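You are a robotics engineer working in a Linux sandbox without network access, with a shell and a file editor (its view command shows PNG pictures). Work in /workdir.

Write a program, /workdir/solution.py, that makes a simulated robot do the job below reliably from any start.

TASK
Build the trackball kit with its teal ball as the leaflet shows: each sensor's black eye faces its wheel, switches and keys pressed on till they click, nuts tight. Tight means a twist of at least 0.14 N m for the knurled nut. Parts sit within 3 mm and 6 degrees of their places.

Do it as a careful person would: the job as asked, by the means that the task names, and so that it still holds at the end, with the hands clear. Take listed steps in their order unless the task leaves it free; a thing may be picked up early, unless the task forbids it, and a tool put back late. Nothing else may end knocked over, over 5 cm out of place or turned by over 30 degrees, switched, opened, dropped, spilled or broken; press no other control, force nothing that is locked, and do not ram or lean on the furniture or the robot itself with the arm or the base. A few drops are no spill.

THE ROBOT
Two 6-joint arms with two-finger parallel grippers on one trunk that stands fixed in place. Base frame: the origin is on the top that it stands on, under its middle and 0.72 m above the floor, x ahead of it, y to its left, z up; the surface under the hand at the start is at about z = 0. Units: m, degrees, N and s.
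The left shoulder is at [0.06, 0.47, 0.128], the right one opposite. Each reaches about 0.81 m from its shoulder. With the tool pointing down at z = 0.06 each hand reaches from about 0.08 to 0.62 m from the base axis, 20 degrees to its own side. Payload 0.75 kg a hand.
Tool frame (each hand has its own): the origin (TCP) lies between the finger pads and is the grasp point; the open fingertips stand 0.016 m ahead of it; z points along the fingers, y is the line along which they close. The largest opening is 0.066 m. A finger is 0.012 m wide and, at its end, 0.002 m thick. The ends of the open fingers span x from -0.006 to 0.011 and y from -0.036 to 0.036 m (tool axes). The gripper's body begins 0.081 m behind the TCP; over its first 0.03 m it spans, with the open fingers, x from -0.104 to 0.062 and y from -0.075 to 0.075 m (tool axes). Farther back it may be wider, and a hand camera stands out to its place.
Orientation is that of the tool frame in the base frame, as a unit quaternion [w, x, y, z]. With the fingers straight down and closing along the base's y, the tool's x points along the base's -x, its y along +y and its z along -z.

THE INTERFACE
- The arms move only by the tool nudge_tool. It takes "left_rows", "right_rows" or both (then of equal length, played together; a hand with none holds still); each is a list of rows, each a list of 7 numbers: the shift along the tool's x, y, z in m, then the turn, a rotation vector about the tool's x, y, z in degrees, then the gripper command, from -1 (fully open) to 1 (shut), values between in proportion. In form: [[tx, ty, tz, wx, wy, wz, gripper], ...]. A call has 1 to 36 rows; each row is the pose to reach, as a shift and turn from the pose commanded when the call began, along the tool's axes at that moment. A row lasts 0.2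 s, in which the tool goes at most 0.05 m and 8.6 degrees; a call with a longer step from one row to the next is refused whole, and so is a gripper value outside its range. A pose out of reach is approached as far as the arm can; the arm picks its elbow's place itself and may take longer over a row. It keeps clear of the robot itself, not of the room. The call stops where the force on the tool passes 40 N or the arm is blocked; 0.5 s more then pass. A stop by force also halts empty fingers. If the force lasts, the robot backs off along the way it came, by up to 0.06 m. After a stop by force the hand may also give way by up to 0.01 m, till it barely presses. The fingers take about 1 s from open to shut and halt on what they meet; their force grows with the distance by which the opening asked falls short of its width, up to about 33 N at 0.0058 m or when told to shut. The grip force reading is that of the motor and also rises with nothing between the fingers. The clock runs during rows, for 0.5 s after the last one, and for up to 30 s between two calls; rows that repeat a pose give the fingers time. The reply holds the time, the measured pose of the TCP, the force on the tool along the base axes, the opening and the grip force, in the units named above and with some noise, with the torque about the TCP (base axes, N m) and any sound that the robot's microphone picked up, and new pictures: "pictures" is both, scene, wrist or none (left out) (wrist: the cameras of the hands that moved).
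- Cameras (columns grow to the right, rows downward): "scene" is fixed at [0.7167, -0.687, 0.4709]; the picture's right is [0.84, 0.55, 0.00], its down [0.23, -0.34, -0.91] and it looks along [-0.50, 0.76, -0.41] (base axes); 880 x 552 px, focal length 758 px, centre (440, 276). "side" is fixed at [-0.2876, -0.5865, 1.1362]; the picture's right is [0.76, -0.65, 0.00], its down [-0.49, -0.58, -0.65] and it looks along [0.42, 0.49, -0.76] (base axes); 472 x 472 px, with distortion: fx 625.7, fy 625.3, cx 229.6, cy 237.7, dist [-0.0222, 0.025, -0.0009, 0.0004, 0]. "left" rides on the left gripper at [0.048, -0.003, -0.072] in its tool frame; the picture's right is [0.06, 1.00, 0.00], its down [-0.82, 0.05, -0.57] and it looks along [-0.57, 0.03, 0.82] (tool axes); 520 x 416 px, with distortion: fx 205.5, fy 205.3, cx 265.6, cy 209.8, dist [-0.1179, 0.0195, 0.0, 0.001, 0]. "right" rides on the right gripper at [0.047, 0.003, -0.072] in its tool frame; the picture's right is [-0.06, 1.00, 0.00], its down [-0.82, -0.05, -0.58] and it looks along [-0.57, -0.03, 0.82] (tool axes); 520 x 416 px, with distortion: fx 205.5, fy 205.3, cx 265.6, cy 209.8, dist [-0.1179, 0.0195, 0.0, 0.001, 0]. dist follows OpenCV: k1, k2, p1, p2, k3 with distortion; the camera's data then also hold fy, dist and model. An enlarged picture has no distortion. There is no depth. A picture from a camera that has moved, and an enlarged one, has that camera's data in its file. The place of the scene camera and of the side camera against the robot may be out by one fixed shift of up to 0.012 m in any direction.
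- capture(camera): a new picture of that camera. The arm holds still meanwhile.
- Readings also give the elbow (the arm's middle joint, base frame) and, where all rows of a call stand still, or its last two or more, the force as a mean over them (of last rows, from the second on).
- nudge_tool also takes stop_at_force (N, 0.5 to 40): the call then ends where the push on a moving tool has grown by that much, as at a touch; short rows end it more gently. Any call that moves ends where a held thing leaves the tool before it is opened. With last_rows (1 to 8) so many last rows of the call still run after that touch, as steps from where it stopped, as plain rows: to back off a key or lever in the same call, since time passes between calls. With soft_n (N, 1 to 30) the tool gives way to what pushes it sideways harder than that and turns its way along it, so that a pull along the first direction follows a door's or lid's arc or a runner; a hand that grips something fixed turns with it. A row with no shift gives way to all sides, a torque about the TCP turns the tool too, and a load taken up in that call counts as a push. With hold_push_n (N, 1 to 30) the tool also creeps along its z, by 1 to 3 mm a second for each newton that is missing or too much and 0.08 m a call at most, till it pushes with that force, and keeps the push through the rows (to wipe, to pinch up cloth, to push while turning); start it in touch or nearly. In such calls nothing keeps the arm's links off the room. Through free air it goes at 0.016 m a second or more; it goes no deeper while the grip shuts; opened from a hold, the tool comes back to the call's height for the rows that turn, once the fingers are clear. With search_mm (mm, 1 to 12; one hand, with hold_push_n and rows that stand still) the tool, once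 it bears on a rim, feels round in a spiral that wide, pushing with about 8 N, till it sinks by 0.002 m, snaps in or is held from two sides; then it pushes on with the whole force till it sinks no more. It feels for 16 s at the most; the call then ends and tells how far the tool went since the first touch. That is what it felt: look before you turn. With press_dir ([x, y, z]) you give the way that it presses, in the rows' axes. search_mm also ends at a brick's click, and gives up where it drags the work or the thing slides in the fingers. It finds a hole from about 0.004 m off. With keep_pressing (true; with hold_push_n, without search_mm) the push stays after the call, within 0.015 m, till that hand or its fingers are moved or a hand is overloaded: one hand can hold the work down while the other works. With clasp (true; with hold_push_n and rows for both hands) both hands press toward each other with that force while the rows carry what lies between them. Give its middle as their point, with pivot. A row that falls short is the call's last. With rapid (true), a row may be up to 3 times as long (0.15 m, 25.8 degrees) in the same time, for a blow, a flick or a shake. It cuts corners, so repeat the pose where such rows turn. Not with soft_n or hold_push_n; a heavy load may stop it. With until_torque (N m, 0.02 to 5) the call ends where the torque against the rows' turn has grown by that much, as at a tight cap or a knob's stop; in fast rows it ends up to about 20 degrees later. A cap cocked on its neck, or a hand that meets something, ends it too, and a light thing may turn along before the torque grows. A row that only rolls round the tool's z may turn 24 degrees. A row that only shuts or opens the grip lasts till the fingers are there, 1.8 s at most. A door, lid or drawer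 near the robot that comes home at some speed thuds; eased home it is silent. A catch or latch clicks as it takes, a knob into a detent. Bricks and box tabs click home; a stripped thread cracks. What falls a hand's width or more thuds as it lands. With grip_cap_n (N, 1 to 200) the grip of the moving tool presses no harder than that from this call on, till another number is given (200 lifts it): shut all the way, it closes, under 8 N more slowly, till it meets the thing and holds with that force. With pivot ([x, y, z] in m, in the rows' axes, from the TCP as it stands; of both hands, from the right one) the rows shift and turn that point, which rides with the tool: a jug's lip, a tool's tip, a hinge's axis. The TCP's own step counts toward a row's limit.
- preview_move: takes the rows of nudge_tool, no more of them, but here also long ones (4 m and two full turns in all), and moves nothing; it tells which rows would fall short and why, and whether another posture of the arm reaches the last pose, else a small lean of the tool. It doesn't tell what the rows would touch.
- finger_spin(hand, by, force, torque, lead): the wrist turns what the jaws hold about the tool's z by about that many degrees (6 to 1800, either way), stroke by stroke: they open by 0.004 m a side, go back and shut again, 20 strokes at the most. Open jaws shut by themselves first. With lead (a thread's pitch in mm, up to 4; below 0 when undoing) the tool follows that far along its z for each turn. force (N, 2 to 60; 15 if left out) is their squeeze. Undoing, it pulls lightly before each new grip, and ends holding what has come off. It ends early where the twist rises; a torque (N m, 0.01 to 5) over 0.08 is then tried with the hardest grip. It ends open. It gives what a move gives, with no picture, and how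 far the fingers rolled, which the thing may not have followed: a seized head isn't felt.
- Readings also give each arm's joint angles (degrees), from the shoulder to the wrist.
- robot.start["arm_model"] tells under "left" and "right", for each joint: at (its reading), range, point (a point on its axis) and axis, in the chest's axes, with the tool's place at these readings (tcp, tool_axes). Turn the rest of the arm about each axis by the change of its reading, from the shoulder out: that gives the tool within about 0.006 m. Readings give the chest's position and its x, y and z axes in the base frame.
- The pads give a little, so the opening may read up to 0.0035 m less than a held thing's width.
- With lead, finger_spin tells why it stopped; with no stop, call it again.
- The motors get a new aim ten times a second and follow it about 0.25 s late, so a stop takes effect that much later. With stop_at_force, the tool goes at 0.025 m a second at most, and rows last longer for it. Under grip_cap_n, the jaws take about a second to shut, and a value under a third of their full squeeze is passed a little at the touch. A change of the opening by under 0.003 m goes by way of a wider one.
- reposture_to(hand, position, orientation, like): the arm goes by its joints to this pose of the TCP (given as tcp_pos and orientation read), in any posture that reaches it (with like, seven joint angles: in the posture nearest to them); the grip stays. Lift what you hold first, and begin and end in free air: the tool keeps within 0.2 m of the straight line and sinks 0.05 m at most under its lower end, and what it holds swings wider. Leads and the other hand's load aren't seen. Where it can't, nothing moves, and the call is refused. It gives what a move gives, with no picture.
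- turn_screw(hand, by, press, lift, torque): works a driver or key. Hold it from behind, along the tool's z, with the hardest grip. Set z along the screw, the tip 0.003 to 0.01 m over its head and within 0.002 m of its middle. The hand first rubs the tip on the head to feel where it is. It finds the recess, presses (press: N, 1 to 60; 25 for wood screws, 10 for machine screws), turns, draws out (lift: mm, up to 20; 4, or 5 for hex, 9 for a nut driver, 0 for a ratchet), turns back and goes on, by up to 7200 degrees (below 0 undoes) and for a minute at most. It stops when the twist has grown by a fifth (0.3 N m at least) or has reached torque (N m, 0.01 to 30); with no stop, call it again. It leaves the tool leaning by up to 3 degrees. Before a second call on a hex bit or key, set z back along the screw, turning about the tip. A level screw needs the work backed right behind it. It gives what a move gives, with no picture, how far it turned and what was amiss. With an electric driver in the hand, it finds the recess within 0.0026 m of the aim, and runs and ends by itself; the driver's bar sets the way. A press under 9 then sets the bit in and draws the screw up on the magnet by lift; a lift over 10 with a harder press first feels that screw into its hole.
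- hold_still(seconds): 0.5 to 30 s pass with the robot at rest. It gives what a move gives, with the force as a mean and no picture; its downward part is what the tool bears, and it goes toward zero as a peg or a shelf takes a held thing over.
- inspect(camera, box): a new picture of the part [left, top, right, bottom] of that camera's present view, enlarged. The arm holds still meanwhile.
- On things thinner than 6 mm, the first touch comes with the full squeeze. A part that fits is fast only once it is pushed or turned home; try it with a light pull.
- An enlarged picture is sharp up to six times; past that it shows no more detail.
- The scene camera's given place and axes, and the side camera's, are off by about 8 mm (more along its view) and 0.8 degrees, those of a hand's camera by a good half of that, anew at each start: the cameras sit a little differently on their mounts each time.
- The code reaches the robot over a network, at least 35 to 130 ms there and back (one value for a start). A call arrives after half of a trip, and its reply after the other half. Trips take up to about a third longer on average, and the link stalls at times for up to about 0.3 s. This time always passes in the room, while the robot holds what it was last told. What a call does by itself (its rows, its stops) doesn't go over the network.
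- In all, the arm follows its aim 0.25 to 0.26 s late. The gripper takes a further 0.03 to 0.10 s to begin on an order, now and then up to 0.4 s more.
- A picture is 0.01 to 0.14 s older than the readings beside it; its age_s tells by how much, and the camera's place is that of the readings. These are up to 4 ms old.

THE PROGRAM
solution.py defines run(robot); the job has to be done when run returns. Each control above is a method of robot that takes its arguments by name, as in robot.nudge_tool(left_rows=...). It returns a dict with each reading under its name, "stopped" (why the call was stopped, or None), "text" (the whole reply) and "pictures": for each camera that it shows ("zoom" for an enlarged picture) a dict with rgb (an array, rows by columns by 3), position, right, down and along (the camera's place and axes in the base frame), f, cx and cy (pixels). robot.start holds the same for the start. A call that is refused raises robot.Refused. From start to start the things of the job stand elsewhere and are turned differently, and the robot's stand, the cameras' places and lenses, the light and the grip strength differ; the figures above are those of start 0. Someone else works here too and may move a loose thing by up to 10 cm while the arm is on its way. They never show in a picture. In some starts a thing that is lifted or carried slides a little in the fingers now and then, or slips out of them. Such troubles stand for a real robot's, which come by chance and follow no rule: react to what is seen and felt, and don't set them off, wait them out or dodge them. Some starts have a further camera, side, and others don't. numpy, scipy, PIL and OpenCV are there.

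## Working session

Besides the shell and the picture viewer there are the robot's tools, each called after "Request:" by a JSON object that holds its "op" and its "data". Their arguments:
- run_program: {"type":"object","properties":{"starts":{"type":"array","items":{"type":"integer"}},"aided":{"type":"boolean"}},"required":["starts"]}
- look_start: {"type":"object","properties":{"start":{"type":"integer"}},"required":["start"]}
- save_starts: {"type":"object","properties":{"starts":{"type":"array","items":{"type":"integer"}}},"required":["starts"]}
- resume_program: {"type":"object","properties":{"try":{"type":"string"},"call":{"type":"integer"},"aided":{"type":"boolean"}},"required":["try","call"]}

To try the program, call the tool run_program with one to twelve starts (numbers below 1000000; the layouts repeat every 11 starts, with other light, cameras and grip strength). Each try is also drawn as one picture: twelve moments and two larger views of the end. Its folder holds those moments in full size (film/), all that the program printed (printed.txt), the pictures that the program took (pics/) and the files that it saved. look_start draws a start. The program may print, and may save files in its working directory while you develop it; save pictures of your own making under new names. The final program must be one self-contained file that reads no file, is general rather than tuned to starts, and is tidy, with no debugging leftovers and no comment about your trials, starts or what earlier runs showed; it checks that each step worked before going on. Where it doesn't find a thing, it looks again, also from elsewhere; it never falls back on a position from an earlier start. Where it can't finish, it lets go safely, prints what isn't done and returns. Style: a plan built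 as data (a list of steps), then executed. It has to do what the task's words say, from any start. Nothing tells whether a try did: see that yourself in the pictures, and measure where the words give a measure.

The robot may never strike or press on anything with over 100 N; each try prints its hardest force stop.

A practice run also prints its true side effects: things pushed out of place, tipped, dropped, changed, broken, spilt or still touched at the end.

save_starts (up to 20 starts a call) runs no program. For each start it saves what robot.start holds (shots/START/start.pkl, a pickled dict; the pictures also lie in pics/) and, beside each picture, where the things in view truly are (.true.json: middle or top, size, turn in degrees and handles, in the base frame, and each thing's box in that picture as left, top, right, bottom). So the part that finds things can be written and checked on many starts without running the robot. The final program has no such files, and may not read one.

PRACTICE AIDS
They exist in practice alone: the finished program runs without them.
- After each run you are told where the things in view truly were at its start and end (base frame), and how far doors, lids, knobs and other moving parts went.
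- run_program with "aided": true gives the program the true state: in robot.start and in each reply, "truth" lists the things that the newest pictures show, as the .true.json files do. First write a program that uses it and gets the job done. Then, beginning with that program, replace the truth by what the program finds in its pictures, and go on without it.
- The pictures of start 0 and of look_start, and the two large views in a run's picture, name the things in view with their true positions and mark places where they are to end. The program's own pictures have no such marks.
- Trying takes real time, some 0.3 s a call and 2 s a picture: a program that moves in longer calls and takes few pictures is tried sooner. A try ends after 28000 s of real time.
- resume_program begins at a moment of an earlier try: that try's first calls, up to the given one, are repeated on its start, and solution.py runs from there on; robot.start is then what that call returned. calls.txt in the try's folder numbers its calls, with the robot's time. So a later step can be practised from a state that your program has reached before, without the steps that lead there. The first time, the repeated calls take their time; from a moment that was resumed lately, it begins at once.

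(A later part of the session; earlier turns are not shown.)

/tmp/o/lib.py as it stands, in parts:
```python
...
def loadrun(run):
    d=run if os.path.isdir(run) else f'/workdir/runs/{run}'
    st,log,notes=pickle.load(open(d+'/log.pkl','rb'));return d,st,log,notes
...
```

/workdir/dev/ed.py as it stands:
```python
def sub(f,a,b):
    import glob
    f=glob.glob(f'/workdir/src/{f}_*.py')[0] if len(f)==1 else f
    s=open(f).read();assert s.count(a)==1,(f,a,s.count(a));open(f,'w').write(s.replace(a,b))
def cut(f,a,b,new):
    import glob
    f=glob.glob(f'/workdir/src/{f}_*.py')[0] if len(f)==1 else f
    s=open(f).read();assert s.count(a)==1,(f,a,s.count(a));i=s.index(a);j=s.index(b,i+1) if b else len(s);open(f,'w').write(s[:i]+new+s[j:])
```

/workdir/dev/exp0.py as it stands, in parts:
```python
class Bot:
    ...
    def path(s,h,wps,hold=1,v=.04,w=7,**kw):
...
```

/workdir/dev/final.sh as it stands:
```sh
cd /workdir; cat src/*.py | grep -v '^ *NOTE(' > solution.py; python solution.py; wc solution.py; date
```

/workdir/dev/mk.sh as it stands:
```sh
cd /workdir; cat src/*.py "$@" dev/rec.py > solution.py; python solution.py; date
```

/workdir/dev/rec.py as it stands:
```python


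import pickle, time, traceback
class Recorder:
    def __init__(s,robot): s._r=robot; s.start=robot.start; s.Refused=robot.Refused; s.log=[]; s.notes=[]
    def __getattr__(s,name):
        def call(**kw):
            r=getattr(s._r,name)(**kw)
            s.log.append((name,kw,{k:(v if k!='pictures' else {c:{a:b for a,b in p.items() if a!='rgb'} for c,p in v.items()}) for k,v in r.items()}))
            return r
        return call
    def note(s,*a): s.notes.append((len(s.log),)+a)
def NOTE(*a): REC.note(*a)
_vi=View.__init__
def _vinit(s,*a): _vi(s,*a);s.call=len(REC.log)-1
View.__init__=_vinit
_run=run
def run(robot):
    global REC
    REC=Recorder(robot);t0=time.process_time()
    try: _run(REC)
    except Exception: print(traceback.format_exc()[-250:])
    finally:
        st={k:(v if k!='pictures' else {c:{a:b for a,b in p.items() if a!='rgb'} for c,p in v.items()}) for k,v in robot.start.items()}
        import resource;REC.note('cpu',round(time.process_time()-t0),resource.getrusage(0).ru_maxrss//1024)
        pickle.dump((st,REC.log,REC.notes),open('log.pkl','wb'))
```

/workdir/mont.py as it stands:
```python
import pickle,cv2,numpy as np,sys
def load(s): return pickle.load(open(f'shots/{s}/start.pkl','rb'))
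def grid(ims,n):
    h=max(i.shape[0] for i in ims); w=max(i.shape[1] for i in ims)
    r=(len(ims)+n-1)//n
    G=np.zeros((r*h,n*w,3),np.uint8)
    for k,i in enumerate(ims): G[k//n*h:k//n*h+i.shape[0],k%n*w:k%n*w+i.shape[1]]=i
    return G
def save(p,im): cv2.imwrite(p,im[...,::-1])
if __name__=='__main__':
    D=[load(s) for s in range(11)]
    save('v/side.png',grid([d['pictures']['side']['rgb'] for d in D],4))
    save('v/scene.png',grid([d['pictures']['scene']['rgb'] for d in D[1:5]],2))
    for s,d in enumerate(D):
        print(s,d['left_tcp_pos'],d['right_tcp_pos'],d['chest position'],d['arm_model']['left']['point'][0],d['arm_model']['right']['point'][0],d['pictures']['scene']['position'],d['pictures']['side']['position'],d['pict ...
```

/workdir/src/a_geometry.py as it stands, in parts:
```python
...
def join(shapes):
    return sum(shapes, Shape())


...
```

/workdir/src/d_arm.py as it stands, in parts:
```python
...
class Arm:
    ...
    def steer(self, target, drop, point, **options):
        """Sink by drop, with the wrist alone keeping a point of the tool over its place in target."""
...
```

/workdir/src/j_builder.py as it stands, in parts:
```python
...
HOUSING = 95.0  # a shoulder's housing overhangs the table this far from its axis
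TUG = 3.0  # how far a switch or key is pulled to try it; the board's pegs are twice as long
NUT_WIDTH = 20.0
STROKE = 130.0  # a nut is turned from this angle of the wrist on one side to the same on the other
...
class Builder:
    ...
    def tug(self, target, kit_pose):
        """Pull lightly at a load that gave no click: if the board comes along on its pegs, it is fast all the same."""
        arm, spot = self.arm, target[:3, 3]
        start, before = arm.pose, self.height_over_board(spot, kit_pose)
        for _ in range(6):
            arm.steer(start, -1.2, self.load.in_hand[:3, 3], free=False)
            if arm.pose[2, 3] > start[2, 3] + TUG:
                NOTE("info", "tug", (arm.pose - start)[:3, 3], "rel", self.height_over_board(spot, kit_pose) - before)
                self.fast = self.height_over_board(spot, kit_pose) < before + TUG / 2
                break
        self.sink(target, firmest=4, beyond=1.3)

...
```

```bash
cd /workdir/dev; sh final.sh; python3 - <<'E'
from lib import *
for s in range(308,319):
    d,st,log,notes=loadrun(f'041_start{s}');o=f'{s}';q=[]
    for n in notes:
        if n[1]=='kit': q=(q+[n[2]])[-3:]
        if n[1]=='info':
            if n[2]=='STEP' and n[3]!='switch board': o+=f'\n   {n[3]:14}'
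            if n[2]=='NEG': o+=' NEG'+n[3][0]
            if n[2]=='HEARD': o+=f' {n[3]}@{n[0]}'
            if n[2]=='tug': o+=f' [lift {n[3][2]:.1f} rel {n[5]:.1f} q{q[0]:.2f},{q[-1]:.2f} @{n[0]}]'
        if n[1]=='press': o+=f' P{n[2]}'
        if n[1]=='setback': o+=' SB:'+n[2][-12:]
    print(o)
E
```

```text
  1996  11808 100022 solution.py
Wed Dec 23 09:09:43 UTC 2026
308
   red switch     NEGF [lift 4.5 rel 3.9 q0.77,0.77 @184] snap@190 P7 P10 P14 [lift 3.3 rel -0.0 q0.77,0.78 @200]
   yellow switch  NEGF [lift 3.3 rel 3.1 q0.71,0.77 @251] snap@255 P7 P10 P14 P7 P10 P14 SB:clicked home SB: it was seen SB: it was seen
309
   red switch     NEGF [lift 3.4 rel 3.5 q0.73,0.77 @191] snap@196 P7 P10 P14 [lift 3.7 rel 0.1 q0.77,0.78 @208]
   yellow switch  NEGF [lift 4.6 rel 4.7 q0.75,0.77 @257] snap@263 P7 P10 P14 [lift 3.5 rel 0.1 q0.77,0.76 @274]
   red key        NEGF [lift 5.3 rel 5.9 q0.71,0.71 @319] snap@324 P7 P10 P14 [lift 3.3 rel -0.1 q0.71,0.74 @338]
   yellow key     NEGF [lift 4.0 rel 4.2 q0.72,0.75 @388] snap@394 P7 P10 P14 [lift 3.3 rel -0.0 q0.75,0.70 @404]
310
   red switch     NEGF [lift 3.7 rel 3.7 q0.75,0.83 @181] snap@190 P7 P10 P14 [lift 3.8 rel 0.0 q0.82,0.82 @201]
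   yellow switch  NEGF [lift 3.3 rel 3.2 q0.74,0.73 @249] snap@254 SB:rced in hand
   red key        NEGF snap@304 P7 P10 P14 P7 P10 P14 SB:clicked home P7 P10 P14 [lift 3.2 rel 0.1 q0.43,0.76 @385]
   yellow key     NEGF [lift 4.8 rel 4.8 q0.70,0.74 @433] snap@440 P7 P10 P14 [lift 3.8 rel -0.1 q0.74,0.71 @454]
311
   red switch     NEGF [lift 5.6 rel 6.3 q0.73,0.76 @210] snap@217 P7 P10 P14 [lift 3.2 rel 0.1 q0.76,0.76 @228]
   yellow switch  NEGF [lift 4.2 rel 4.4 q0.74,0.72 @278] snap@286 P7 P10 P14 [lift 3.5 rel 0.1 q0.72,0.72 @300]
   red key        NEGF [lift 3.6 rel 3.7 q0.73,0.79 @348] snap@353 P7 P10 P14 [lift 3.0 rel 0.1 q0.80,0.76 @368]
   yellow key     NEGF [lift 4.0 rel 4.3 q0.70,0.75 @412] snap@418 P7 P10 P14 [lift 4.0 rel 0.1 q0.74,0.72 @428]
312
   red switch     NEGF snap@205 P7 P10 P14 P7 P10 P14 SB:clicked home P7 P10 P14 [lift 3.8 rel 0.2 q0.45,0.75 @287]
   yellow switch  NEGF [lift 3.1 rel 3.2 q0.76,0.77 @331] snap@337 P7 P10 P14 [lift 3.7 rel 0.0 q0.77,0.76 @346]
   red key        NEGF [lift 4.0 rel 4.8 q0.68,0.72 @391] snap@396 P7 P10 P14 [lift 3.0 rel 0.0 q0.71,0.73 @403] SB:ced at check
   yellow key     NEGF [lift 4.1 rel 4.0 q0.72,0.73 @460] snap@466 P7 P10 P14 [lift 3.0 rel 0.3 q0.73,0.72 @478]
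313
   red switch     SB: it was seen NEGF [lift 4.2 rel 4.5 q0.79,0.82 @232] snap@237 P7 P10 P14 [lift 3.3 rel 0.0 q0.83,0.82 @252]
   yellow switch  NEGF snap@302 P7 P10 P14 [lift 3.0 rel -0.0 q0.81,0.81 @315]
   red key        NEGF snap@367 SB:rced in hand
   yellow key     NEGF [lift 3.8 rel 3.7 q0.74,0.75 @411] snap@415 P7 P10 P14 [lift 4.4 rel 0.1 q0.75,0.75 @429]
314
   red switch     NEGF [lift 4.0 rel 4.2 q0.78,0.78 @220] snap@225 P7 P10 P14 P7 P10 P14 SB:clicked home SB: it was seen SB: it was seen
315
   red switch     NEGF snap@199 P7 P10 P14 [lift 3.8 rel 0.1 q0.79,0.81 @212]
   yellow switch  NEGF snap@266 P7 P10 P14 P7 P10 P14 SB:clicked home SB: it was seen SB: it was seen
316
   red switch     NEGF [lift 3.2 rel 3.2 q0.76,0.81 @201] snap@207 P7 P10 P14 [lift 3.4 rel 0.1 q0.82,0.81 @220]
   yellow switch  NEGF [lift 3.1 rel 3.2 q0.75,0.76 @294] snap@298 P7 P10 P14 [lift 3.1 rel 0.1 q0.76,0.75 @313]
   red key        NEGF [lift 3.9 rel 3.9 q0.71,0.80 @363] snap@368 SB:rced in hand
   yellow key     NEGF [lift 4.0 rel 4.3 q0.72,0.75 @410] snap@415 P7 P10 P14 [lift 3.7 rel -0.1 q0.74,0.72 @428]
317
   red switch     NEGF snap@192 P7 P10 P14 [lift 3.2 rel 0.1 q0.76,0.77 @207]
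   yellow switch  NEGF snap@257 P7 P10 P14 P7 P10 P14 SB:clicked home SB: it was seen SB: it was seen
318
   red switch     NEGF snap@187 P7 P10 P14 [lift 3.4 rel 0.0 q0.72,0.74 @202]
   yellow switch  NEGF [lift 5.3 rel 5.2 q0.75,0.77 @245] snap@248 SB:rced in hand
   red key        NEGF [lift 5.5 rel 5.4 q0.69,0.76 @290] snap@295 P7 P10 P14 [lift 3.5 rel -0.1 q0.77,0.76 @303]
   yellow key     NEGF snap@353 P7 P10 P14 [lift 3.2 rel -0.0 q0.70,0.69 @366]
```

```bash
cd /workdir/dev; python3 - <<'E'
from lib import *
for s in range(308,319):
    d,st,log,notes=loadrun(f'041_start{s}')
    for n in notes:
        if n[1]=='press' and n[2]==14 and log[n[0]][0]=='inspect':
            h=log[n[0]][1]['camera'];z0=log[n[0]-1][2][h+'_tcp_pos'][2]*1e3;o=[]
            for l in log[n[0]+1:n[0]+7]:
                if l[0]=='inspect': break
                o.append(f"{l[2][h+'_tcp_pos'][2]*1e3-z0:.1f}({l[2][h+'_force'][2]:.0f})")
            print(s,h[0],' '.join(o))
E
```

```text
308 r 0.1(-0) 0.2(-1) 3.4(-3)
308 l 0.4(-5) 0.8(-5) 1.0(-4) 1.0(-5) 1.2(-5) 1.4(-4)
309 l 1.6(-5) 2.7(-3) 2.9(-5) 3.7(-5)
309 r 1.6(-3) 2.8(-4) 3.5(-3)
309 l 1.1(-5) 1.5(-4) 2.2(-5) 2.7(-5) 3.3(-5)
309 r 1.7(-4) 3.3(-3)
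310 r 1.2(-6) 2.6(-6) 3.8(-3)
310 r 0.2(-5) 0.4(-4) 0.7(-3) 1.0(-3) 1.2(-2) 1.4(-3)
310 l 2.1(-3) 2.3(-4) 2.7(-5) 3.2(-5)
310 r 1.1(-4) 1.4(-6) 1.5(-4) 2.4(-6) 2.8(-4) 3.8(-5)
311 l 1.0(-5) 2.1(-5) 3.2(-5)
311 r 1.0(-4) 1.6(-2) 2.1(-4) 2.6(-5) 2.9(-4) 3.5(-5)
311 r 1.0(-4) 1.3(-3) 1.5(-4) 2.0(-4) 2.6(-3) 3.0(-3)
311 r 2.5(-4) 4.0(-5)
312 l 0.4(-5) 1.3(-5) 1.6(-6) 1.8(-5) 2.2(-6) 2.5(-6)
312 l 0.9(-4) 1.8(-5) 2.8(-5) 3.8(-5)
312 l 2.2(-3) 3.7(-6)
312 r 3.0(-4)
312 l 1.7(-4) 2.8(-4) 3.0(-6)
313 r 0.2(-4) 0.5(-3) 1.3(-5) 1.6(-3) 1.8(-5) 3.3(-4)
313 l 2.0(-3) 2.6(-2) 2.8(-3) 3.0(-3)
313 r 0.8(-6) 1.5(-6) 1.9(-5) 2.4(-5) 4.4(-6)
314 r 0.9(-4) 1.3(-4) 1.6(-4) 1.8(-5) 2.3(-4) 2.5(-4)
315 l 0.4(-4) 0.6(-4) 1.4(-4) 2.9(-4) 3.8(-4)
315 r 1.6(-3) 2.1(-1) 2.2(-4) 2.4(-4) 2.6(-4) 2.8(-3)
316 r 1.4(-6) 2.5(-5) 2.8(-5) 3.0(-5) 3.4(-6)
316 r 1.1(-4) 1.9(-6) 2.3(-5) 2.6(-4) 2.9(-5) 3.1(-5)
316 r 1.3(-5) 2.2(-5) 2.9(-5) 3.7(-6)
317 l 1.0(-4) 1.8(-4) 2.4(-4) 2.7(-5) 2.9(-5) 3.2(-5)
317 l 0.4(-4) 0.9(-4) 1.1(-6) 1.4(-4) 1.8(-5) 2.1(-5)
318 l 1.3(-3) 1.4(-3) 1.6(-4) 2.3(-6) 3.0(-2) 3.5(-4)
318 r 2.7(-5) 3.5(-5)
318 r 1.1(-4) 1.4(-5) 2.3(-5) 3.2(-6)
```

```bash
cd /workdir/dev; python3 - <<'E'
from ed import *
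sub('j','''        for _ in range(6):
            arm.steer(start, -1.2, self.load.in_hand[:3, 3], free=False)
''','''        for rise in np.linspace(1.2, 4.5, 15):
            arm.steer(start, -rise, self.load.in_hand[:3, 3], free=False)
''')
sub('j','''TUG = 3.0  # how far a switch or key is pulled to try it; the board's pegs are twice as long
''','''TUG = 2.0  # how far a switch or key is pulled to try it, well short of the length of the board's pegs
''')
E
python3 - <<'E'
import glob,os
s=309
L=[l.split() for l in open(f'../runs/040_start{s}/calls.txt')]
F=sorted(int(os.path.basename(f).split('_')[0]) for f in glob.glob(f'../runs/040_start{s}/pics/*_zoom.png'))
I=[l for l in L if l[3]=='inspect'];print(len(F))
print(' '.join(f'{f}@{float(l[1]):.0f}' for f,l in list(zip(F,I))[::8]))
E
```

```text
459
5@11 22@24 36@37 57@72 81@110 100@143 116@160 125@162 138@172 150@180 166@202 182@248 200@276 219@331 236@385 273@419 287@438 300@452 317@478 329@486 340@490 352@501 366@519 379@530 390@538 408@587 425@609 440@626 458@678 472@695 488@710 505@762 555@841 592@889 620@916 643@940 685@974 711@1002 750@1058 784@1095 820@1130 856@1175 894@1225 929@1273 961@1312 977@1340 1009@1391 1051@1436 1086@1466 1130@1506 1200@1636 1259@1737 1298@1773 1360@1874 1417@1978 1450@2026 1480@2060 1515@2097
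```

View /workdir/runs/040_start309/film.png

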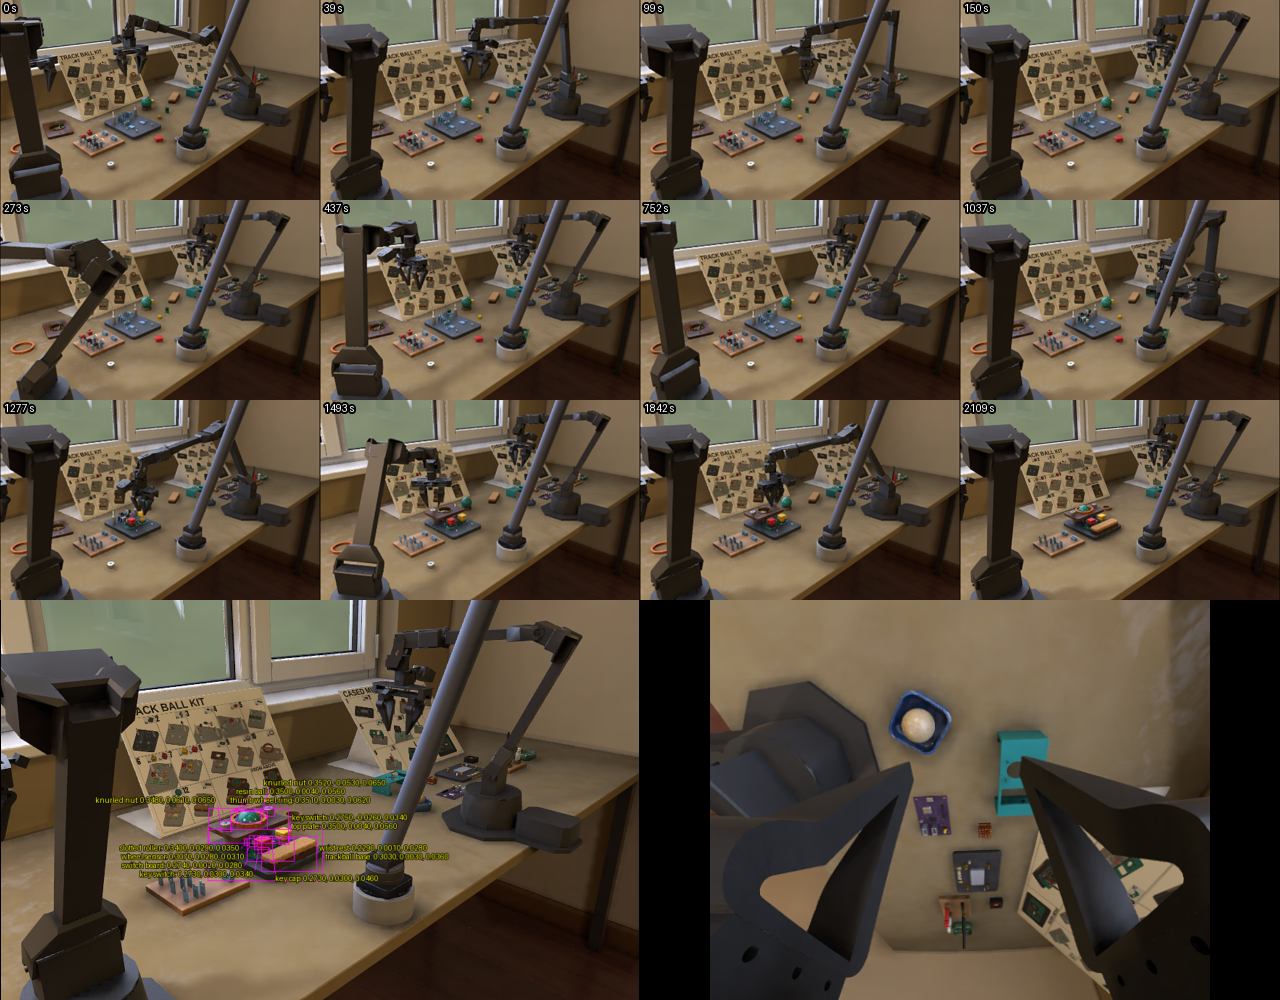

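```bash
cd /workdir/dev; sh mk.sh dev/deaf.py
```

```text
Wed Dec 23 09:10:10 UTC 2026
```

Request:
{"op": "run_program", "data": {"starts": [308,310,312,314,315,317,318], "aided": true}}

```text
start 308: the program ran to its end; ended at 449 s after 403 calls; force stops 0; side effects: none; picture: runs/042_start308/film.png
truly, at the start (base frame, m): trackball base middle [0.285, 0.037, 0.036], turned -89.0 degrees; slotted roller middle [0.225, 0.332, 0.032], turned -93.0 degrees; slotted roller middle [0.265, 0.33, 0.032], turned -93.0 degrees; idler roller middle [0.305, 0.336, 0.032], turned -93.0 degrees; wheel sensor middle [0.267, -0.078, 0.015], turned -75.0 degrees; wheel sensor middle [0.157, 0.335, 0.015], turned 139.0 degrees; top plate middle [0.398, 0.288, 0.008], turned -90.0 degrees; thumb wheel ring middle [0.489, 0.485, 0.005], turned 52.0 degrees; resin ball middle [0.352, -0.102, 0.026], turned -174.0 degrees; switch board middle [0.353, -0.278, 0.007], turned -15.0 degrees; wrist rest middle [0.075, -0.152, 0.012], turned 176.0 degrees; knurled nut middle [0.147, 0.266, 0.008], turned -159.0 degrees; knurled nut middle [0.481, 0.348, 0.008], turned -83.0 degrees; key switch middle [0.244, -0.217, 0.011], turned -164.0 degrees; key switch middle [0.288, 0.147, 0.011], turned 128.0 degrees; key cap middle [0.344, 0.186, 0.008], turned -106.0 degrees
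truly, at the end (base frame, m): trackball base middle [0.285, 0.037, 0.036], turned -89.0 degrees; slotted roller middle [0.225, 0.332, 0.032], turned -93.0 degrees; slotted roller middle [0.265, 0.33, 0.032], turned -93.0 degrees; idler roller middle [0.305, 0.336, 0.032], turned -93.0 degrees; wheel sensor middle [0.267, -0.078, 0.015], turned -75.0 degrees; wheel sensor middle [0.157, 0.335, 0.015], turned 139.0 degrees; top plate middle [0.398, 0.288, 0.008], turned -90.0 degrees; thumb wheel ring middle [0.489, 0.485, 0.005], turned 52.0 degrees; resin ball middle [0.352, -0.102, 0.026], turned -174.0 degrees; switch board middle [0.256, 0.037, 0.028], turned -89.0 degrees; wrist rest middle [0.075, -0.152, 0.012], turned 176.0 degrees; knurled nut middle [0.147, 0.266, 0.008], turned -159.0 degrees; knurled nut middle [0.481, 0.348, 0.008], turned -83.0 degrees; key switch middle [0.256, 0.065, 0.034], turned 90.0 degrees; key switch middle [0.256, 0.009, 0.034], turned 91.0 degrees; key cap middle [0.256, 0.065, 0.046], turned -89.0 degrees
setback: forced at check
the trackball is built

start 310: the program ran to its end; ended at 434 s after 387 calls; force stops 0; side effects: none; picture: runs/042_start310/film.png
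truly, at the start (base frame, m): trackball base middle [0.295, -0.009, 0.036], turned -93.0 degrees; slotted roller middle [0.237, 0.235, 0.032], turned -83.0 degrees; slotted roller middle [0.276, 0.24, 0.032], turned -83.0 degrees; idler roller middle [0.315, 0.255, 0.032], turned -83.0 degrees; wheel sensor middle [0.32, 0.342, 0.015], turned 125.0 degrees; wheel sensor middle [0.182, 0.286, 0.015], turned 93.0 degrees; top plate middle [0.417, 0.164, 0.008], turned -86.0 degrees; thumb wheel ring middle [0.417, 0.353, 0.005], turned 33.0 degrees; resin ball middle [0.268, -0.189, 0.026], turned -94.0 degrees; switch board middle [0.126, -0.032, 0.007], turned -60.0 degrees; wrist rest middle [0.348, -0.181, 0.012], turned -83.0 degrees; knurled nut middle [0.124, 0.14, 0.008], turned 26.0 degrees; knurled nut middle [0.113, 0.085, 0.008], turned -105.0 degrees; key switch middle [0.241, -0.123, 0.011], turned 108.0 degrees; key switch middle [0.316, -0.295, 0.011], turned 102.0 degrees; key cap middle [0.493, -0.267, 0.008], turned 46.0 degrees
truly, at the end (base frame, m): trackball base middle [0.295, -0.009, 0.036], turned -93.0 degrees; slotted roller middle [0.237, 0.235, 0.032], turned -83.0 degrees; slotted roller middle [0.276, 0.24, 0.032], turned -83.0 degrees; idler roller middle [0.315, 0.255, 0.032], turned -83.0 degrees; wheel sensor middle [0.32, 0.342, 0.015], turned 125.0 degrees; wheel sensor middle [0.182, 0.286, 0.015], turned 93.0 degrees; top plate middle [0.417, 0.164, 0.008], turned -86.0 degrees; thumb wheel ring middle [0.417, 0.353, 0.005], turned 33.0 degrees; resin ball middle [0.268, -0.189, 0.026], turned -94.0 degrees; switch board middle [0.265, -0.007, 0.028], turned -93.0 degrees; wrist rest middle [0.348, -0.181, 0.012], turned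 -83.0 degrees; knurled nut middle [0.124, 0.14, 0.008], turned 26.0 degrees; knurled nut middle [0.113, 0.085, 0.008], turned -105.0 degrees; key switch middle [0.266, 0.021, 0.034], turned 88.0 degrees; key switch middle [0.264, -0.035, 0.034], turned 177.0 degrees; key cap middle [0.266, 0.021, 0.046], turned 87.0 degrees
setback: forced in hand
the trackball is built

start 312: the program ran to its end; ended at 508 s after 409 calls; force stops 0; side effects: none; picture: runs/042_start312/film.png
truly, at the start (base frame, m): trackball base middle [0.311, 0.08, 0.036], turned -90.0 degrees; slotted roller middle [0.234, 0.286, 0.032], turned -93.0 degrees; slotted roller middle [0.274, 0.284, 0.032], turned -93.0 degrees; idler roller middle [0.314, 0.292, 0.032], turned -93.0 degrees; wheel sensor middle [0.217, -0.032, 0.015], turned -172.0 degrees; wheel sensor middle [0.42, 0.368, 0.025], turned -24.0 degrees; top plate middle [0.44, 0.297, 0.008], turned -95.0 degrees; thumb wheel ring middle [0.288, 0.383, 0.005], turned 177.0 degrees; resin ball middle [0.332, -0.103, 0.026], turned 12.0 degrees; switch board middle [0.118, 0.122, 0.007], turned 88.0 degrees; wrist rest middle [0.408, -0.241, 0.012], turned -177.0 degrees; knurled nut middle [0.164, 0.21, 0.008], turned 144.0 degrees; knurled nut middle [0.609, 0.363, 0.008], turned 25.0 degrees; key switch middle [0.338, -0.042, 0.011], turned 12.0 degrees; key switch middle [0.439, 0.052, 0.011], turned 165.0 degrees; key cap middle [0.31, -0.17, 0.008], turned 155.0 degrees
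truly, at the end (base frame, m): trackball base middle [0.311, 0.08, 0.036], turned -90.0 degrees; slotted roller middle [0.234, 0.286, 0.032], turned -93.0 degrees; slotted roller middle [0.274, 0.284, 0.032], turned -93.0 degrees; idler roller middle [0.314, 0.292, 0.032], turned -93.0 degrees; wheel sensor middle [0.217, -0.032, 0.015], turned -172.0 degrees; wheel sensor middle [0.42, 0.368, 0.025], turned -24.0 degrees; top plate middle [0.44, 0.297, 0.008], turned -95.0 degrees; thumb wheel ring middle [0.288, 0.383, 0.005], turned 177.0 degrees; resin ball middle [0.332, -0.103, 0.026], turned 12.0 degrees; switch board middle [0.281, 0.08, 0.028], turned -90.0 degrees; wrist rest middle [0.408, -0.241, 0.012], turned -177.0 degrees; knurled nut middle [0.164, 0.21, 0.008], turned 144.0 degrees; knurled nut middle [0.609, 0.363, 0.008], turned 25.0 degrees; key switch middle [0.281, 0.108, 0.034], turned 180.0 degrees; key switch middle [0.281, 0.052, 0.034], turned 90.0 degrees; key cap middle [0.281, 0.108, 0.046], turned 0.0 degrees
setback: forced at check
the trackball is built

start 314: the program ran to its end; ended at 502 s after 422 calls; force stops 0; side effects: none; picture: runs/042_start314/film.png
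truly, at the start (base frame, m): trackball base middle [0.305, -0.035, 0.036], turned 1.0 degrees; slotted roller middle [0.246, 0.231, 0.032], turned -78.0 degrees; slotted roller middle [0.285, 0.239, 0.032], turned -78.0 degrees; idler roller middle [0.322, 0.257, 0.032], turned -78.0 degrees; wheel sensor middle [0.412, 0.353, 0.015], turned 27.0 degrees; wheel sensor middle [0.138, 0.087, 0.015], turned -47.0 degrees; top plate middle [0.101, 0.263, 0.008], turned -107.0 degrees; thumb wheel ring middle [0.368, 0.445, 0.005], turned 13.0 degrees; resin ball middle [0.293, -0.249, 0.026], turned 14.0 degrees; switch board middle [0.136, -0.22, 0.007], turned -19.0 degrees; wrist rest middle [0.425, -0.296, 0.012], turned 123.0 degrees; knurled nut middle [0.469, 0.192, 0.008], turned 115.0 degrees; knurled nut middle [0.214, 0.351, 0.008], turned -178.0 degrees; key switch middle [0.058, -0.049, 0.011], turned -59.0 degrees; key switch middle [0.344, -0.192, 0.011], turned -74.0 degrees; key cap middle [0.412, 0.196, 0.008], turned -133.0 degrees
truly, at the end (base frame, m): trackball base middle [0.305, -0.035, 0.036], turned 1.0 degrees; slotted roller middle [0.246, 0.231, 0.032], turned -78.0 degrees; slotted roller middle [0.285, 0.239, 0.032], turned -78.0 degrees; idler roller middle [0.322, 0.257, 0.032], turned -78.0 degrees; wheel sensor middle [0.412, 0.353, 0.015], turned 27.0 degrees; wheel sensor middle [0.138, 0.087, 0.015], turned -47.0 degrees; top plate middle [0.101, 0.263, 0.008], turned -107.0 degrees; thumb wheel ring middle [0.368, 0.445, 0.005], turned 13.0 degrees; resin ball middle [0.293, -0.249, 0.026], turned 14.0 degrees; switch board middle [0.306, -0.064, 0.028], turned 1.0 degrees; wrist rest middle [0.425, -0.296, 0.012], turned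 123.0 degrees; knurled nut middle [0.469, 0.192, 0.008], turned 115.0 degrees; knurled nut middle [0.214, 0.351, 0.008], turned -178.0 degrees; key switch middle [0.278, -0.065, 0.034], turned 90.0 degrees; key switch middle [0.334, -0.064, 0.034], turned 1.0 degrees; key cap middle [0.278, -0.065, 0.046], turned -179.0 degrees
the trackball is built

start 315: the program ran to its end; ended at 658 s after 481 calls; force stops 0; side effects: none; picture: runs/042_start315/film.png
truly, at the start (base frame, m): trackball base middle [0.331, 0.007, 0.036], turned -88.0 degrees; slotted roller middle [0.171, 0.223, 0.032], turned -54.0 degrees; slotted roller middle [0.203, 0.246, 0.032], turned -54.0 degrees; idler roller middle [0.23, 0.278, 0.032], turned -54.0 degrees; wheel sensor middle [0.255, -0.111, 0.015], turned 117.0 degrees; wheel sensor middle [0.404, 0.153, 0.025], turned 115.0 degrees; top plate middle [0.428, 0.209, 0.008], turned -89.0 degrees; thumb wheel ring middle [0.293, 0.427, 0.005], turned 28.0 degrees; resin ball middle [0.333, -0.139, 0.026], turned 134.0 degrees; switch board middle [0.126, -0.101, 0.007], turned -90.0 degrees; wrist rest middle [0.149, -0.242, 0.012], turned -62.0 degrees; knurled nut middle [0.191, -0.088, 0.008], turned -54.0 degrees; knurled nut middle [0.173, 0.371, 0.008], turned -156.0 degrees; key switch middle [0.179, 0.006, 0.011], turned 28.0 degrees; key switch middle [0.304, -0.222, 0.011], turned 93.0 degrees; key cap middle [0.437, -0.24, 0.008], turned 74.0 degrees
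truly, at the end (base frame, m): trackball base middle [0.331, 0.007, 0.036], turned -88.0 degrees; slotted roller middle [0.171, 0.223, 0.032], turned -54.0 degrees; slotted roller middle [0.203, 0.246, 0.032], turned -54.0 degrees; idler roller middle [0.23, 0.278, 0.032], turned -54.0 degrees; wheel sensor middle [0.255, -0.111, 0.015], turned 117.0 degrees; wheel sensor middle [0.404, 0.153, 0.025], turned 115.0 degrees; top plate middle [0.428, 0.209, 0.008], turned -89.0 degrees; thumb wheel ring middle [0.293, 0.427, 0.005], turned 28.0 degrees; resin ball middle [0.333, -0.139, 0.026], turned 134.0 degrees; switch board middle [0.156, 0.019, 0.007], turned -89.0 degrees; wrist rest middle [0.149, -0.242, 0.012], turned -62.0 degrees; knurled nut middle [0.191, -0.088, 0.008], turned -54.0 degrees; knurled nut middle [0.173, 0.371, 0.008], turned -156.0 degrees; key switch middle [0.155, 0.047, 0.013], turned 1.0 degrees; key switch middle [0.156, -0.009, 0.013], turned 92.0 degrees; key cap middle [0.155, 0.047, 0.025], turned -178.0 degrees
setback: forced in hand
setback: the yellow key has not clicked home
setback: the base is not where it was seen
setback: the base is not where it was seen
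not done: yellow key

start 317: the program ran to its end; ended at 483 s after 422 calls; force stops 0; side effects: none; picture: runs/042_start317/film.png
truly, at the start (base frame, m): trackball base middle [0.355, 0.078, 0.036], turned 176.0 degrees; slotted roller middle [0.217, 0.301, 0.032], turned -90.0 degrees; slotted roller middle [0.257, 0.301, 0.032], turned -90.0 degrees; idler roller middle [0.297, 0.31, 0.032], turned -90.0 degrees; wheel sensor middle [0.178, 0.309, 0.015], turned 102.0 degrees; wheel sensor middle [0.489, 0.365, 0.015], turned 36.0 degrees; top plate middle [0.389, 0.294, 0.008], turned -84.0 degrees; thumb wheel ring middle [0.499, 0.476, 0.005], turned 44.0 degrees; resin ball middle [0.427, -0.137, 0.026], turned 145.0 degrees; switch board middle [0.181, -0.089, 0.007], turned 85.0 degrees; wrist rest middle [0.32, -0.196, 0.012], turned 91.0 degrees; knurled nut middle [0.118, 0.351, 0.008], turned -81.0 degrees; knurled nut middle [0.309, 0.505, 0.008], turned 101.0 degrees; key switch middle [0.139, -0.006, 0.011], turned 129.0 degrees; key switch middle [0.164, 0.146, 0.011], turned 115.0 degrees; key cap middle [0.232, 0.155, 0.008], turned 146.0 degrees
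truly, at the end (base frame, m): trackball base middle [0.355, 0.078, 0.036], turned 176.0 degrees; slotted roller middle [0.217, 0.301, 0.032], turned -90.0 degrees; slotted roller middle [0.257, 0.301, 0.032], turned -90.0 degrees; idler roller middle [0.297, 0.31, 0.032], turned -90.0 degrees; wheel sensor middle [0.178, 0.309, 0.015], turned 102.0 degrees; wheel sensor middle [0.489, 0.365, 0.015], turned 36.0 degrees; top plate middle [0.389, 0.294, 0.008], turned -84.0 degrees; thumb wheel ring middle [0.499, 0.476, 0.005], turned 44.0 degrees; resin ball middle [0.427, -0.137, 0.026], turned 145.0 degrees; switch board middle [0.357, 0.108, 0.028], turned 175.0 degrees; wrist rest middle [0.32, -0.196, 0.012], turned 91.0 degrees; knurled nut middle [0.118, 0.351, 0.008], turned -81.0 degrees; knurled nut middle [0.309, 0.505, 0.008], turned 101.0 degrees; key switch middle [0.385, 0.105, 0.034], turned 175.0 degrees; key switch middle [0.329, 0.11, 0.034], turned 85.0 degrees; key cap middle [0.385, 0.105, 0.046], turned 175.0 degrees
setback: forced in hand
the trackball is built

start 318: the program ran to its end; ended at 481 s after 403 calls; force stops 0; side effects: none; picture: runs/042_start318/film.png
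truly, at the start (base frame, m): trackball base middle [0.311, -0.02, 0.036], turned -90.0 degrees; slotted roller middle [0.192, 0.203, 0.032], turned -87.0 degrees; slotted roller middle [0.232, 0.204, 0.032], turned -87.0 degrees; idler roller middle [0.272, 0.216, 0.032], turned -87.0 degrees; wheel sensor middle [0.326, 0.271, 0.015], turned 20.0 degrees; wheel sensor middle [0.224, 0.371, 0.015], turned 164.0 degrees; top plate middle [0.424, 0.155, 0.008], turned -86.0 degrees; thumb wheel ring middle [0.488, 0.318, 0.005], turned -4.0 degrees; resin ball middle [0.282, -0.154, 0.026], turned -158.0 degrees; switch board middle [0.225, -0.296, 0.007], turned -155.0 degrees; wrist rest middle [0.055, -0.206, 0.012], turned 38.0 degrees; knurled nut middle [0.324, 0.329, 0.008], turned 92.0 degrees; knurled nut middle [0.074, -0.001, 0.008], turned -120.0 degrees; key switch middle [0.176, 0.044, 0.011], turned -90.0 degrees; key switch middle [0.323, 0.093, 0.011], turned 81.0 degrees; key cap middle [0.345, -0.19, 0.008], turned -7.0 degrees
truly, at the end (base frame, m): trackball base middle [0.311, -0.02, 0.036], turned -90.0 degrees; slotted roller middle [0.192, 0.203, 0.032], turned -87.0 degrees; slotted roller middle [0.232, 0.204, 0.032], turned -87.0 degrees; idler roller middle [0.272, 0.216, 0.032], turned -87.0 degrees; wheel sensor middle [0.326, 0.271, 0.015], turned 20.0 degrees; wheel sensor middle [0.224, 0.371, 0.015], turned 164.0 degrees; top plate middle [0.424, 0.155, 0.008], turned -86.0 degrees; thumb wheel ring middle [0.488, 0.318, 0.005], turned -4.0 degrees; resin ball middle [0.282, -0.154, 0.026], turned -158.0 degrees; switch board middle [0.281, -0.02, 0.028], turned -90.0 degrees; wrist rest middle [0.055, -0.206, 0.012],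 turned 38.0 degrees; knurled nut middle [0.324, 0.329, 0.008], turned 92.0 degrees; knurled nut middle [0.074, -0.001, 0.008], turned -120.0 degrees; key switch middle [0.281, 0.008, 0.034], turned -90.0 degrees; key switch middle [0.281, -0.048, 0.034], turned 90.0 degrees; key cap middle [0.281, 0.008, 0.046], turned 90.0 degrees
setback: the switch board is not where it was seen
setback: forced in hand
the trackball is built
```

```bash
cd /workdir/dev; sh final.sh; cat > tg.py <<'E'
from lib import *
for r in sorted(glob.glob(f'../runs/{sys.argv[1]}_start*')):
    d,st,log,notes=loadrun(r);o=r[-3:];q=[]
    for n in notes:
        if n[1]=='kit': q=(q+[n[2]])[-3:]
        if n[1]=='info':
            if n[2]=='STEP' and n[3]!='switch board': o+=f'\n   {n[3]:14}'
            if n[2]=='NEG': o+=' NEG'+n[3][0]
            if n[2]=='HEARD': o+=f' {n[3]}@{n[0]}'
            if n[2]=='tug': o+=f' [lift {n[3][2]:.1f} rel {n[5]:.1f} q{q[0]:.2f},{q[-1]:.2f} @{n[0]}]'
        if n[1]=='press': o+=f' P{n[2]}'
        if n[1]=='setback': o+=' SB:'+n[2][-12:]
    print(o)
E
python3 tg.py 042; python3 lg.py 042_start315 "yellow key" | cut -c1-2200
```

```text
  1996  11812 100053 solution.py
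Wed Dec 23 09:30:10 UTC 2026
308
   red switch     NEGF [lift 2.5 rel 2.5 q0.76,0.76 @185] snap@190 P7 P10 P14 [lift 2.0 rel -0.0 q0.77,0.77 @199]
   yellow switch  NEGF [lift 2.5 rel 2.6 q0.70,0.76 @241] snap@245 P7 P10 P14 [lift 3.4 rel 0.1 q0.77,0.79 @255]
   red key        NEGF [lift 2.3 rel 2.3 q0.71,0.73 @299] snap@303 P7 P10 P14 [lift 2.7 rel 0.1 q0.73,0.74 @313] SB:ced at check
   yellow key     NEGF [lift 2.2 rel 2.6 q0.65,0.72 @378] snap@382 P7 P10 P14 [lift 2.3 rel -0.3 q0.72,0.72 @392]
310
   red switch     NEGF [lift 4.3 rel 4.3 q0.73,0.81 @191] snap@194 P7 P10 P14 [lift 2.4 rel -0.1 q0.81,0.82 @207]
   yellow switch  NEGF [lift 2.3 rel 2.2 q0.71,0.76 @250] snap@254 SB:rced in hand
   red key        NEGF [lift 3.7 rel 3.7 q0.70,0.79 @300] snap@305 P7 P10 P14 [lift 2.3 rel -0.1 q0.79,0.78 @316]
   yellow key     NEGF [lift 4.1 rel 3.7 q0.69,0.74 @359] snap@363 P7 P10 P14 [lift 2.1 rel -0.2 q0.73,0.73 @376]
312
   red switch     NEGF [lift 2.4 rel 2.6 q0.73,0.74 @194] snap@198 P7 P10 P14 [lift 2.3 rel 0.1 q0.73,0.75 @208]
   yellow switch  NEGF [lift 2.3 rel 2.5 q0.74,0.76 @251] snap@256 P7 P10 P14 [lift 2.2 rel 0.0 q0.76,0.78 @264]
   red key        NEGF [lift 4.4 rel 4.3 q0.65,0.72 @309] snap@315 P7 P10 P14 [lift 2.5 rel -0.1 q0.72,0.73 @324] SB:ced at check
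   yellow key     NEGF [lift 3.2 rel 2.9 q0.70,0.74 @382] snap@387 P7 P10 P14 [lift 3.7 rel 0.4 q0.73,0.70 @398]
314
   red switch     NEGF [lift 3.8 rel 4.2 q0.77,0.79 @213] snap@218 P7 P10 P14 [lift 2.4 rel -0.0 q0.79,0.79 @228]
   yellow switch  NEGF [lift 2.5 rel 2.7 q0.72,0.74 @274] snap@278 P7 P10 P14 [lift 3.4 rel -0.0 q0.74,0.75 @288]
   red key        NEGF [lift 2.6 rel 3.1 q0.76,0.72 @334] snap@338 P7 P10 P14 [lift 2.3 rel 0.1 q0.72,0.73 @349]
   yellow key     NEGF [lift 2.6 rel 2.4 q0.69,0.73 @396] snap@399 P7 P10 P14 [lift 2.6 rel 0.3 q0.73,0.70 @411]
315
   red switch     NEGF [lift 2.5 rel 2.7 q0.81,0.80 @193] snap@198 P7 P10 P14 [lift 3.2 rel -0.0 q0.80,0.80 @208]
   yellow switch  NEGF [lift 2.3 rel 2.4 q0.73,0.72 @258] snap@263 SB:rced in hand
   red key        NEGF [lift 3.5 rel 3.6 q0.73,0.69 @305] snap@315 P7 P10 P14 [lift 2.4 rel 0.1 q0.69,0.68 @322]
   yellow key     NEGF [lift 2.4 rel 2.6 q0.70,0.69 @367] P7 P10 P14 [lift 2.0 rel 2.0 q0.71,0.73 @382] snap@394 P7 P10 P14 SB:clicked home SB: it was seen SB: it was seen
317
   red switch     NEGF [lift 2.1 rel 2.2 q0.69,0.76 @190] snap@193 P7 P10 P14 [lift 2.3 rel 0.1 q0.75,0.76 @205]
   yellow switch  NEGF [lift 3.0 rel 2.8 q0.68,0.69 @248] snap@253 P7 P10 P14 [lift 2.0 rel -0.1 q0.68,0.68 @265]
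   red key        NEGF [lift 4.2 rel 3.9 q0.72,0.77 @310] snap@317 SB:rced in hand
   yellow key     NEGF [lift 5.5 rel 5.6 q0.64,0.69 @392] snap@399 P7 P10 P14 [lift 3.7 rel -0.1 q0.68,0.68 @410]
318 SB: it was seen
   red switch     NEGF [lift 3.1 rel 3.2 q0.74,0.72 @207] snap@212 P7 P10 P14 [lift 2.2 rel 0.2 q0.72,0.73 @224]
   yellow switch  NEGF [lift 6.9 rel 6.8 q0.74,0.77 @265] snap@269 SB:rced in hand
   red key        NEGF [lift 3.4 rel 3.6 q0.70,0.77 @316] snap@320 P7 P10 P14 [lift 3.3 rel 0.1 q0.77,0.80 @331]
   yellow key     NEGF [lift 4.0 rel 4.0 q0.67,0.70 @377] snap@382 P7 P10 P14 [lift 2.1 rel 0.7 q0.70,0.70 @392]

== yellow key right c3 w26 g7.0 7.0  @333; meas 0.83 z0.3 [0.4 -0.4 0.1 0.0 -1.6 -0.2] @337; meas 0.77 z-0.1 [0.7 -0.1 -0.4 0.3 1.2 0.2] @339; meas 0.70 z0.0 [-0.1 -0.3 0.2 0.0 1.3 -0.2] @345; grasp [-0.9 0.0 0.7 -0.4 -2.3 0.0]; shut 25.7; load 0.69 [-1.7 -0.0 0.6 -1.6 -9.8 -0.1] @351; kit 0.67 [-0.0 -0.9 0.5 -0.3 -0.4 0.1]; load 0.70 [-1.4 -0.1 -0.4 -1.1 -10.3 -0.3] @356; kit 0.70 [0.8 1.2 0.0 0.1 -0.1 -0.1]; sink p0(-0.4 -0.3 7.9); p0(0.3 0.5 5.9); p0(0.0 0.4 3.7); p0(0.1 -0.1 0.3); p0(0.3 0.1 -1.2); INFO NEG False; kit 0.69 [0.2 -0.3 0.1 0.5 0.5 -0.1]; kit 0.69 [0.1 -0.9 -0.1 0.8 0.4 -0.1]; INFO tug -0.9 0.6 2.4 rel 2.6; kit 0.71 [0.1 -1.0 -0.1 0.9 0.4 -0.0]; sink p0(0.9 0.7 4.2); p0(-0.7 0.1 1.2); p0(-0.8 0.3 0.3); p2(-0.1 0.4 0.1); p4(0.2 0.6 0.3); p6(0.1 0.8 0.1); load 0.70 [-1.6 -0.3 -0.0 0.3 -10.3 0.3] @375; INFO left -0.2 ; press 7 -0.2 0.7 -0.4  F1.2 2.5 14.9; press 10 -0.2 0.7 -0.4  F-0.6 -3.9 15.9; press 14 -0.1 0.4 -0.4  F1.7 0.6 21.6; kit 0.73 [0.1 -0.5 0.2 0.5 0.5 -0.2]; kit 0.73 [-0.1 0.4 0.2 0.4 0.3 -0.1]; INFO tug -0.2 0.4 2.0 rel 2.0; kit 0.74 [-0.2 0.4 -0.1 0.4 0.3 -0.1]; sink p2(1.2 0.7 1.1); p2(0.2 0.3 -0.3); p4(0.3 0.6 -0.5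); p6(0.4 0.8 -0.6); INFO HEARD snap; press 7 0.1 -0.2 0.9  F1.8 1.1 11.3; press 10 0.3 -0.1 1.0  F3.5 5.0 17.1; press 14 0.4 -0.3 0.9  F2.3 3.1 20.3; kit 0.71 [-0.3 -0.1 -0.1 0.0 -0.0 0.3]; meas 0.65 z38.8 [-0.1 0.3 1.1 8.4 1.1 0.8] @401; SEATED [-0.3 -0.0 1.1 -0.8 8.5 0.8]; SETBACK the yellow key has not clicked home @401; INFO follow 0.4 -0.9 0.8 0.3 0.0 0.0 0.0; INFO follow 0.4 -0.1 0.0 0.2 0.0 0.0 0.0; 
== yellow key right c4 w26 g7.0 7.0  @408; meas 0.43 z40.5 [0.0 -0.4 1.7 1.9 0.2 -0.3] @413; meas 0.64 z39.5 [-0.1 0.5 -1.1 2.5 1.2 0.7] @415; meas 0.59 z38.0 [-0.0 1.0 -1.5 2.7 0.4 -0.1] @420; grasp [-0.8 1.1 -0.8 -5.7 -1.5 -0.0]; shut 25.9; load 0.73 [-1.1 -0.3 -0.4 -0.5 -6.3 0.5] @427; kit 0.38 [1.6 1.1 1.1 -0.1 0.1 -0.7]; SETBACK the base is not where it was seen @428; INFO follow 0.1 0.6 -0.1 -0.1 -0.0 0.0 -0.0; INFO follow 0.1 0.6 -0.1 -0.2 -0.0 0.0 -0.0; sink p2(1.7 2.0 11.5); p4(1.6 1.0 11.6); 
== yellow key right c4 w26 g7.0 7.0  @444; meas 0.66 z17.9 [-0.4 -1.9 2.5 -4.2 -1.4 0.0] @447; meas 0.62 z16.7 [0.9 0.8 -1.1 2.0 -1.6 -1.3] @449; meas 0.53 z15.2 [-0.2 1.3 -1.5 2.2 0.5 -0.1] @454; grasp [0.7 2.0 -0.3 -3.3 1.3 0.4]; shut 25.4; load 0.66 [2.0 -0.5 -1.2 0.0 -3.0 -1.5] @464; kit 0.41 [0.8 -0.8 -0.2 -0.4 -0.2 -0.2]; SETBACK the base is not where it was seen @465; INFO follow 0.1 0.4 -0.1 -0.1 -0.0 0.0 -0.0; INFO follow 0.1 0.4 -0.1 -0.3 -0.0 0.0 -0.0; sink p2(1.2 1.6 12.1); p4(1.3 1.6 12.1); CPU 43.0 220.0; 
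```

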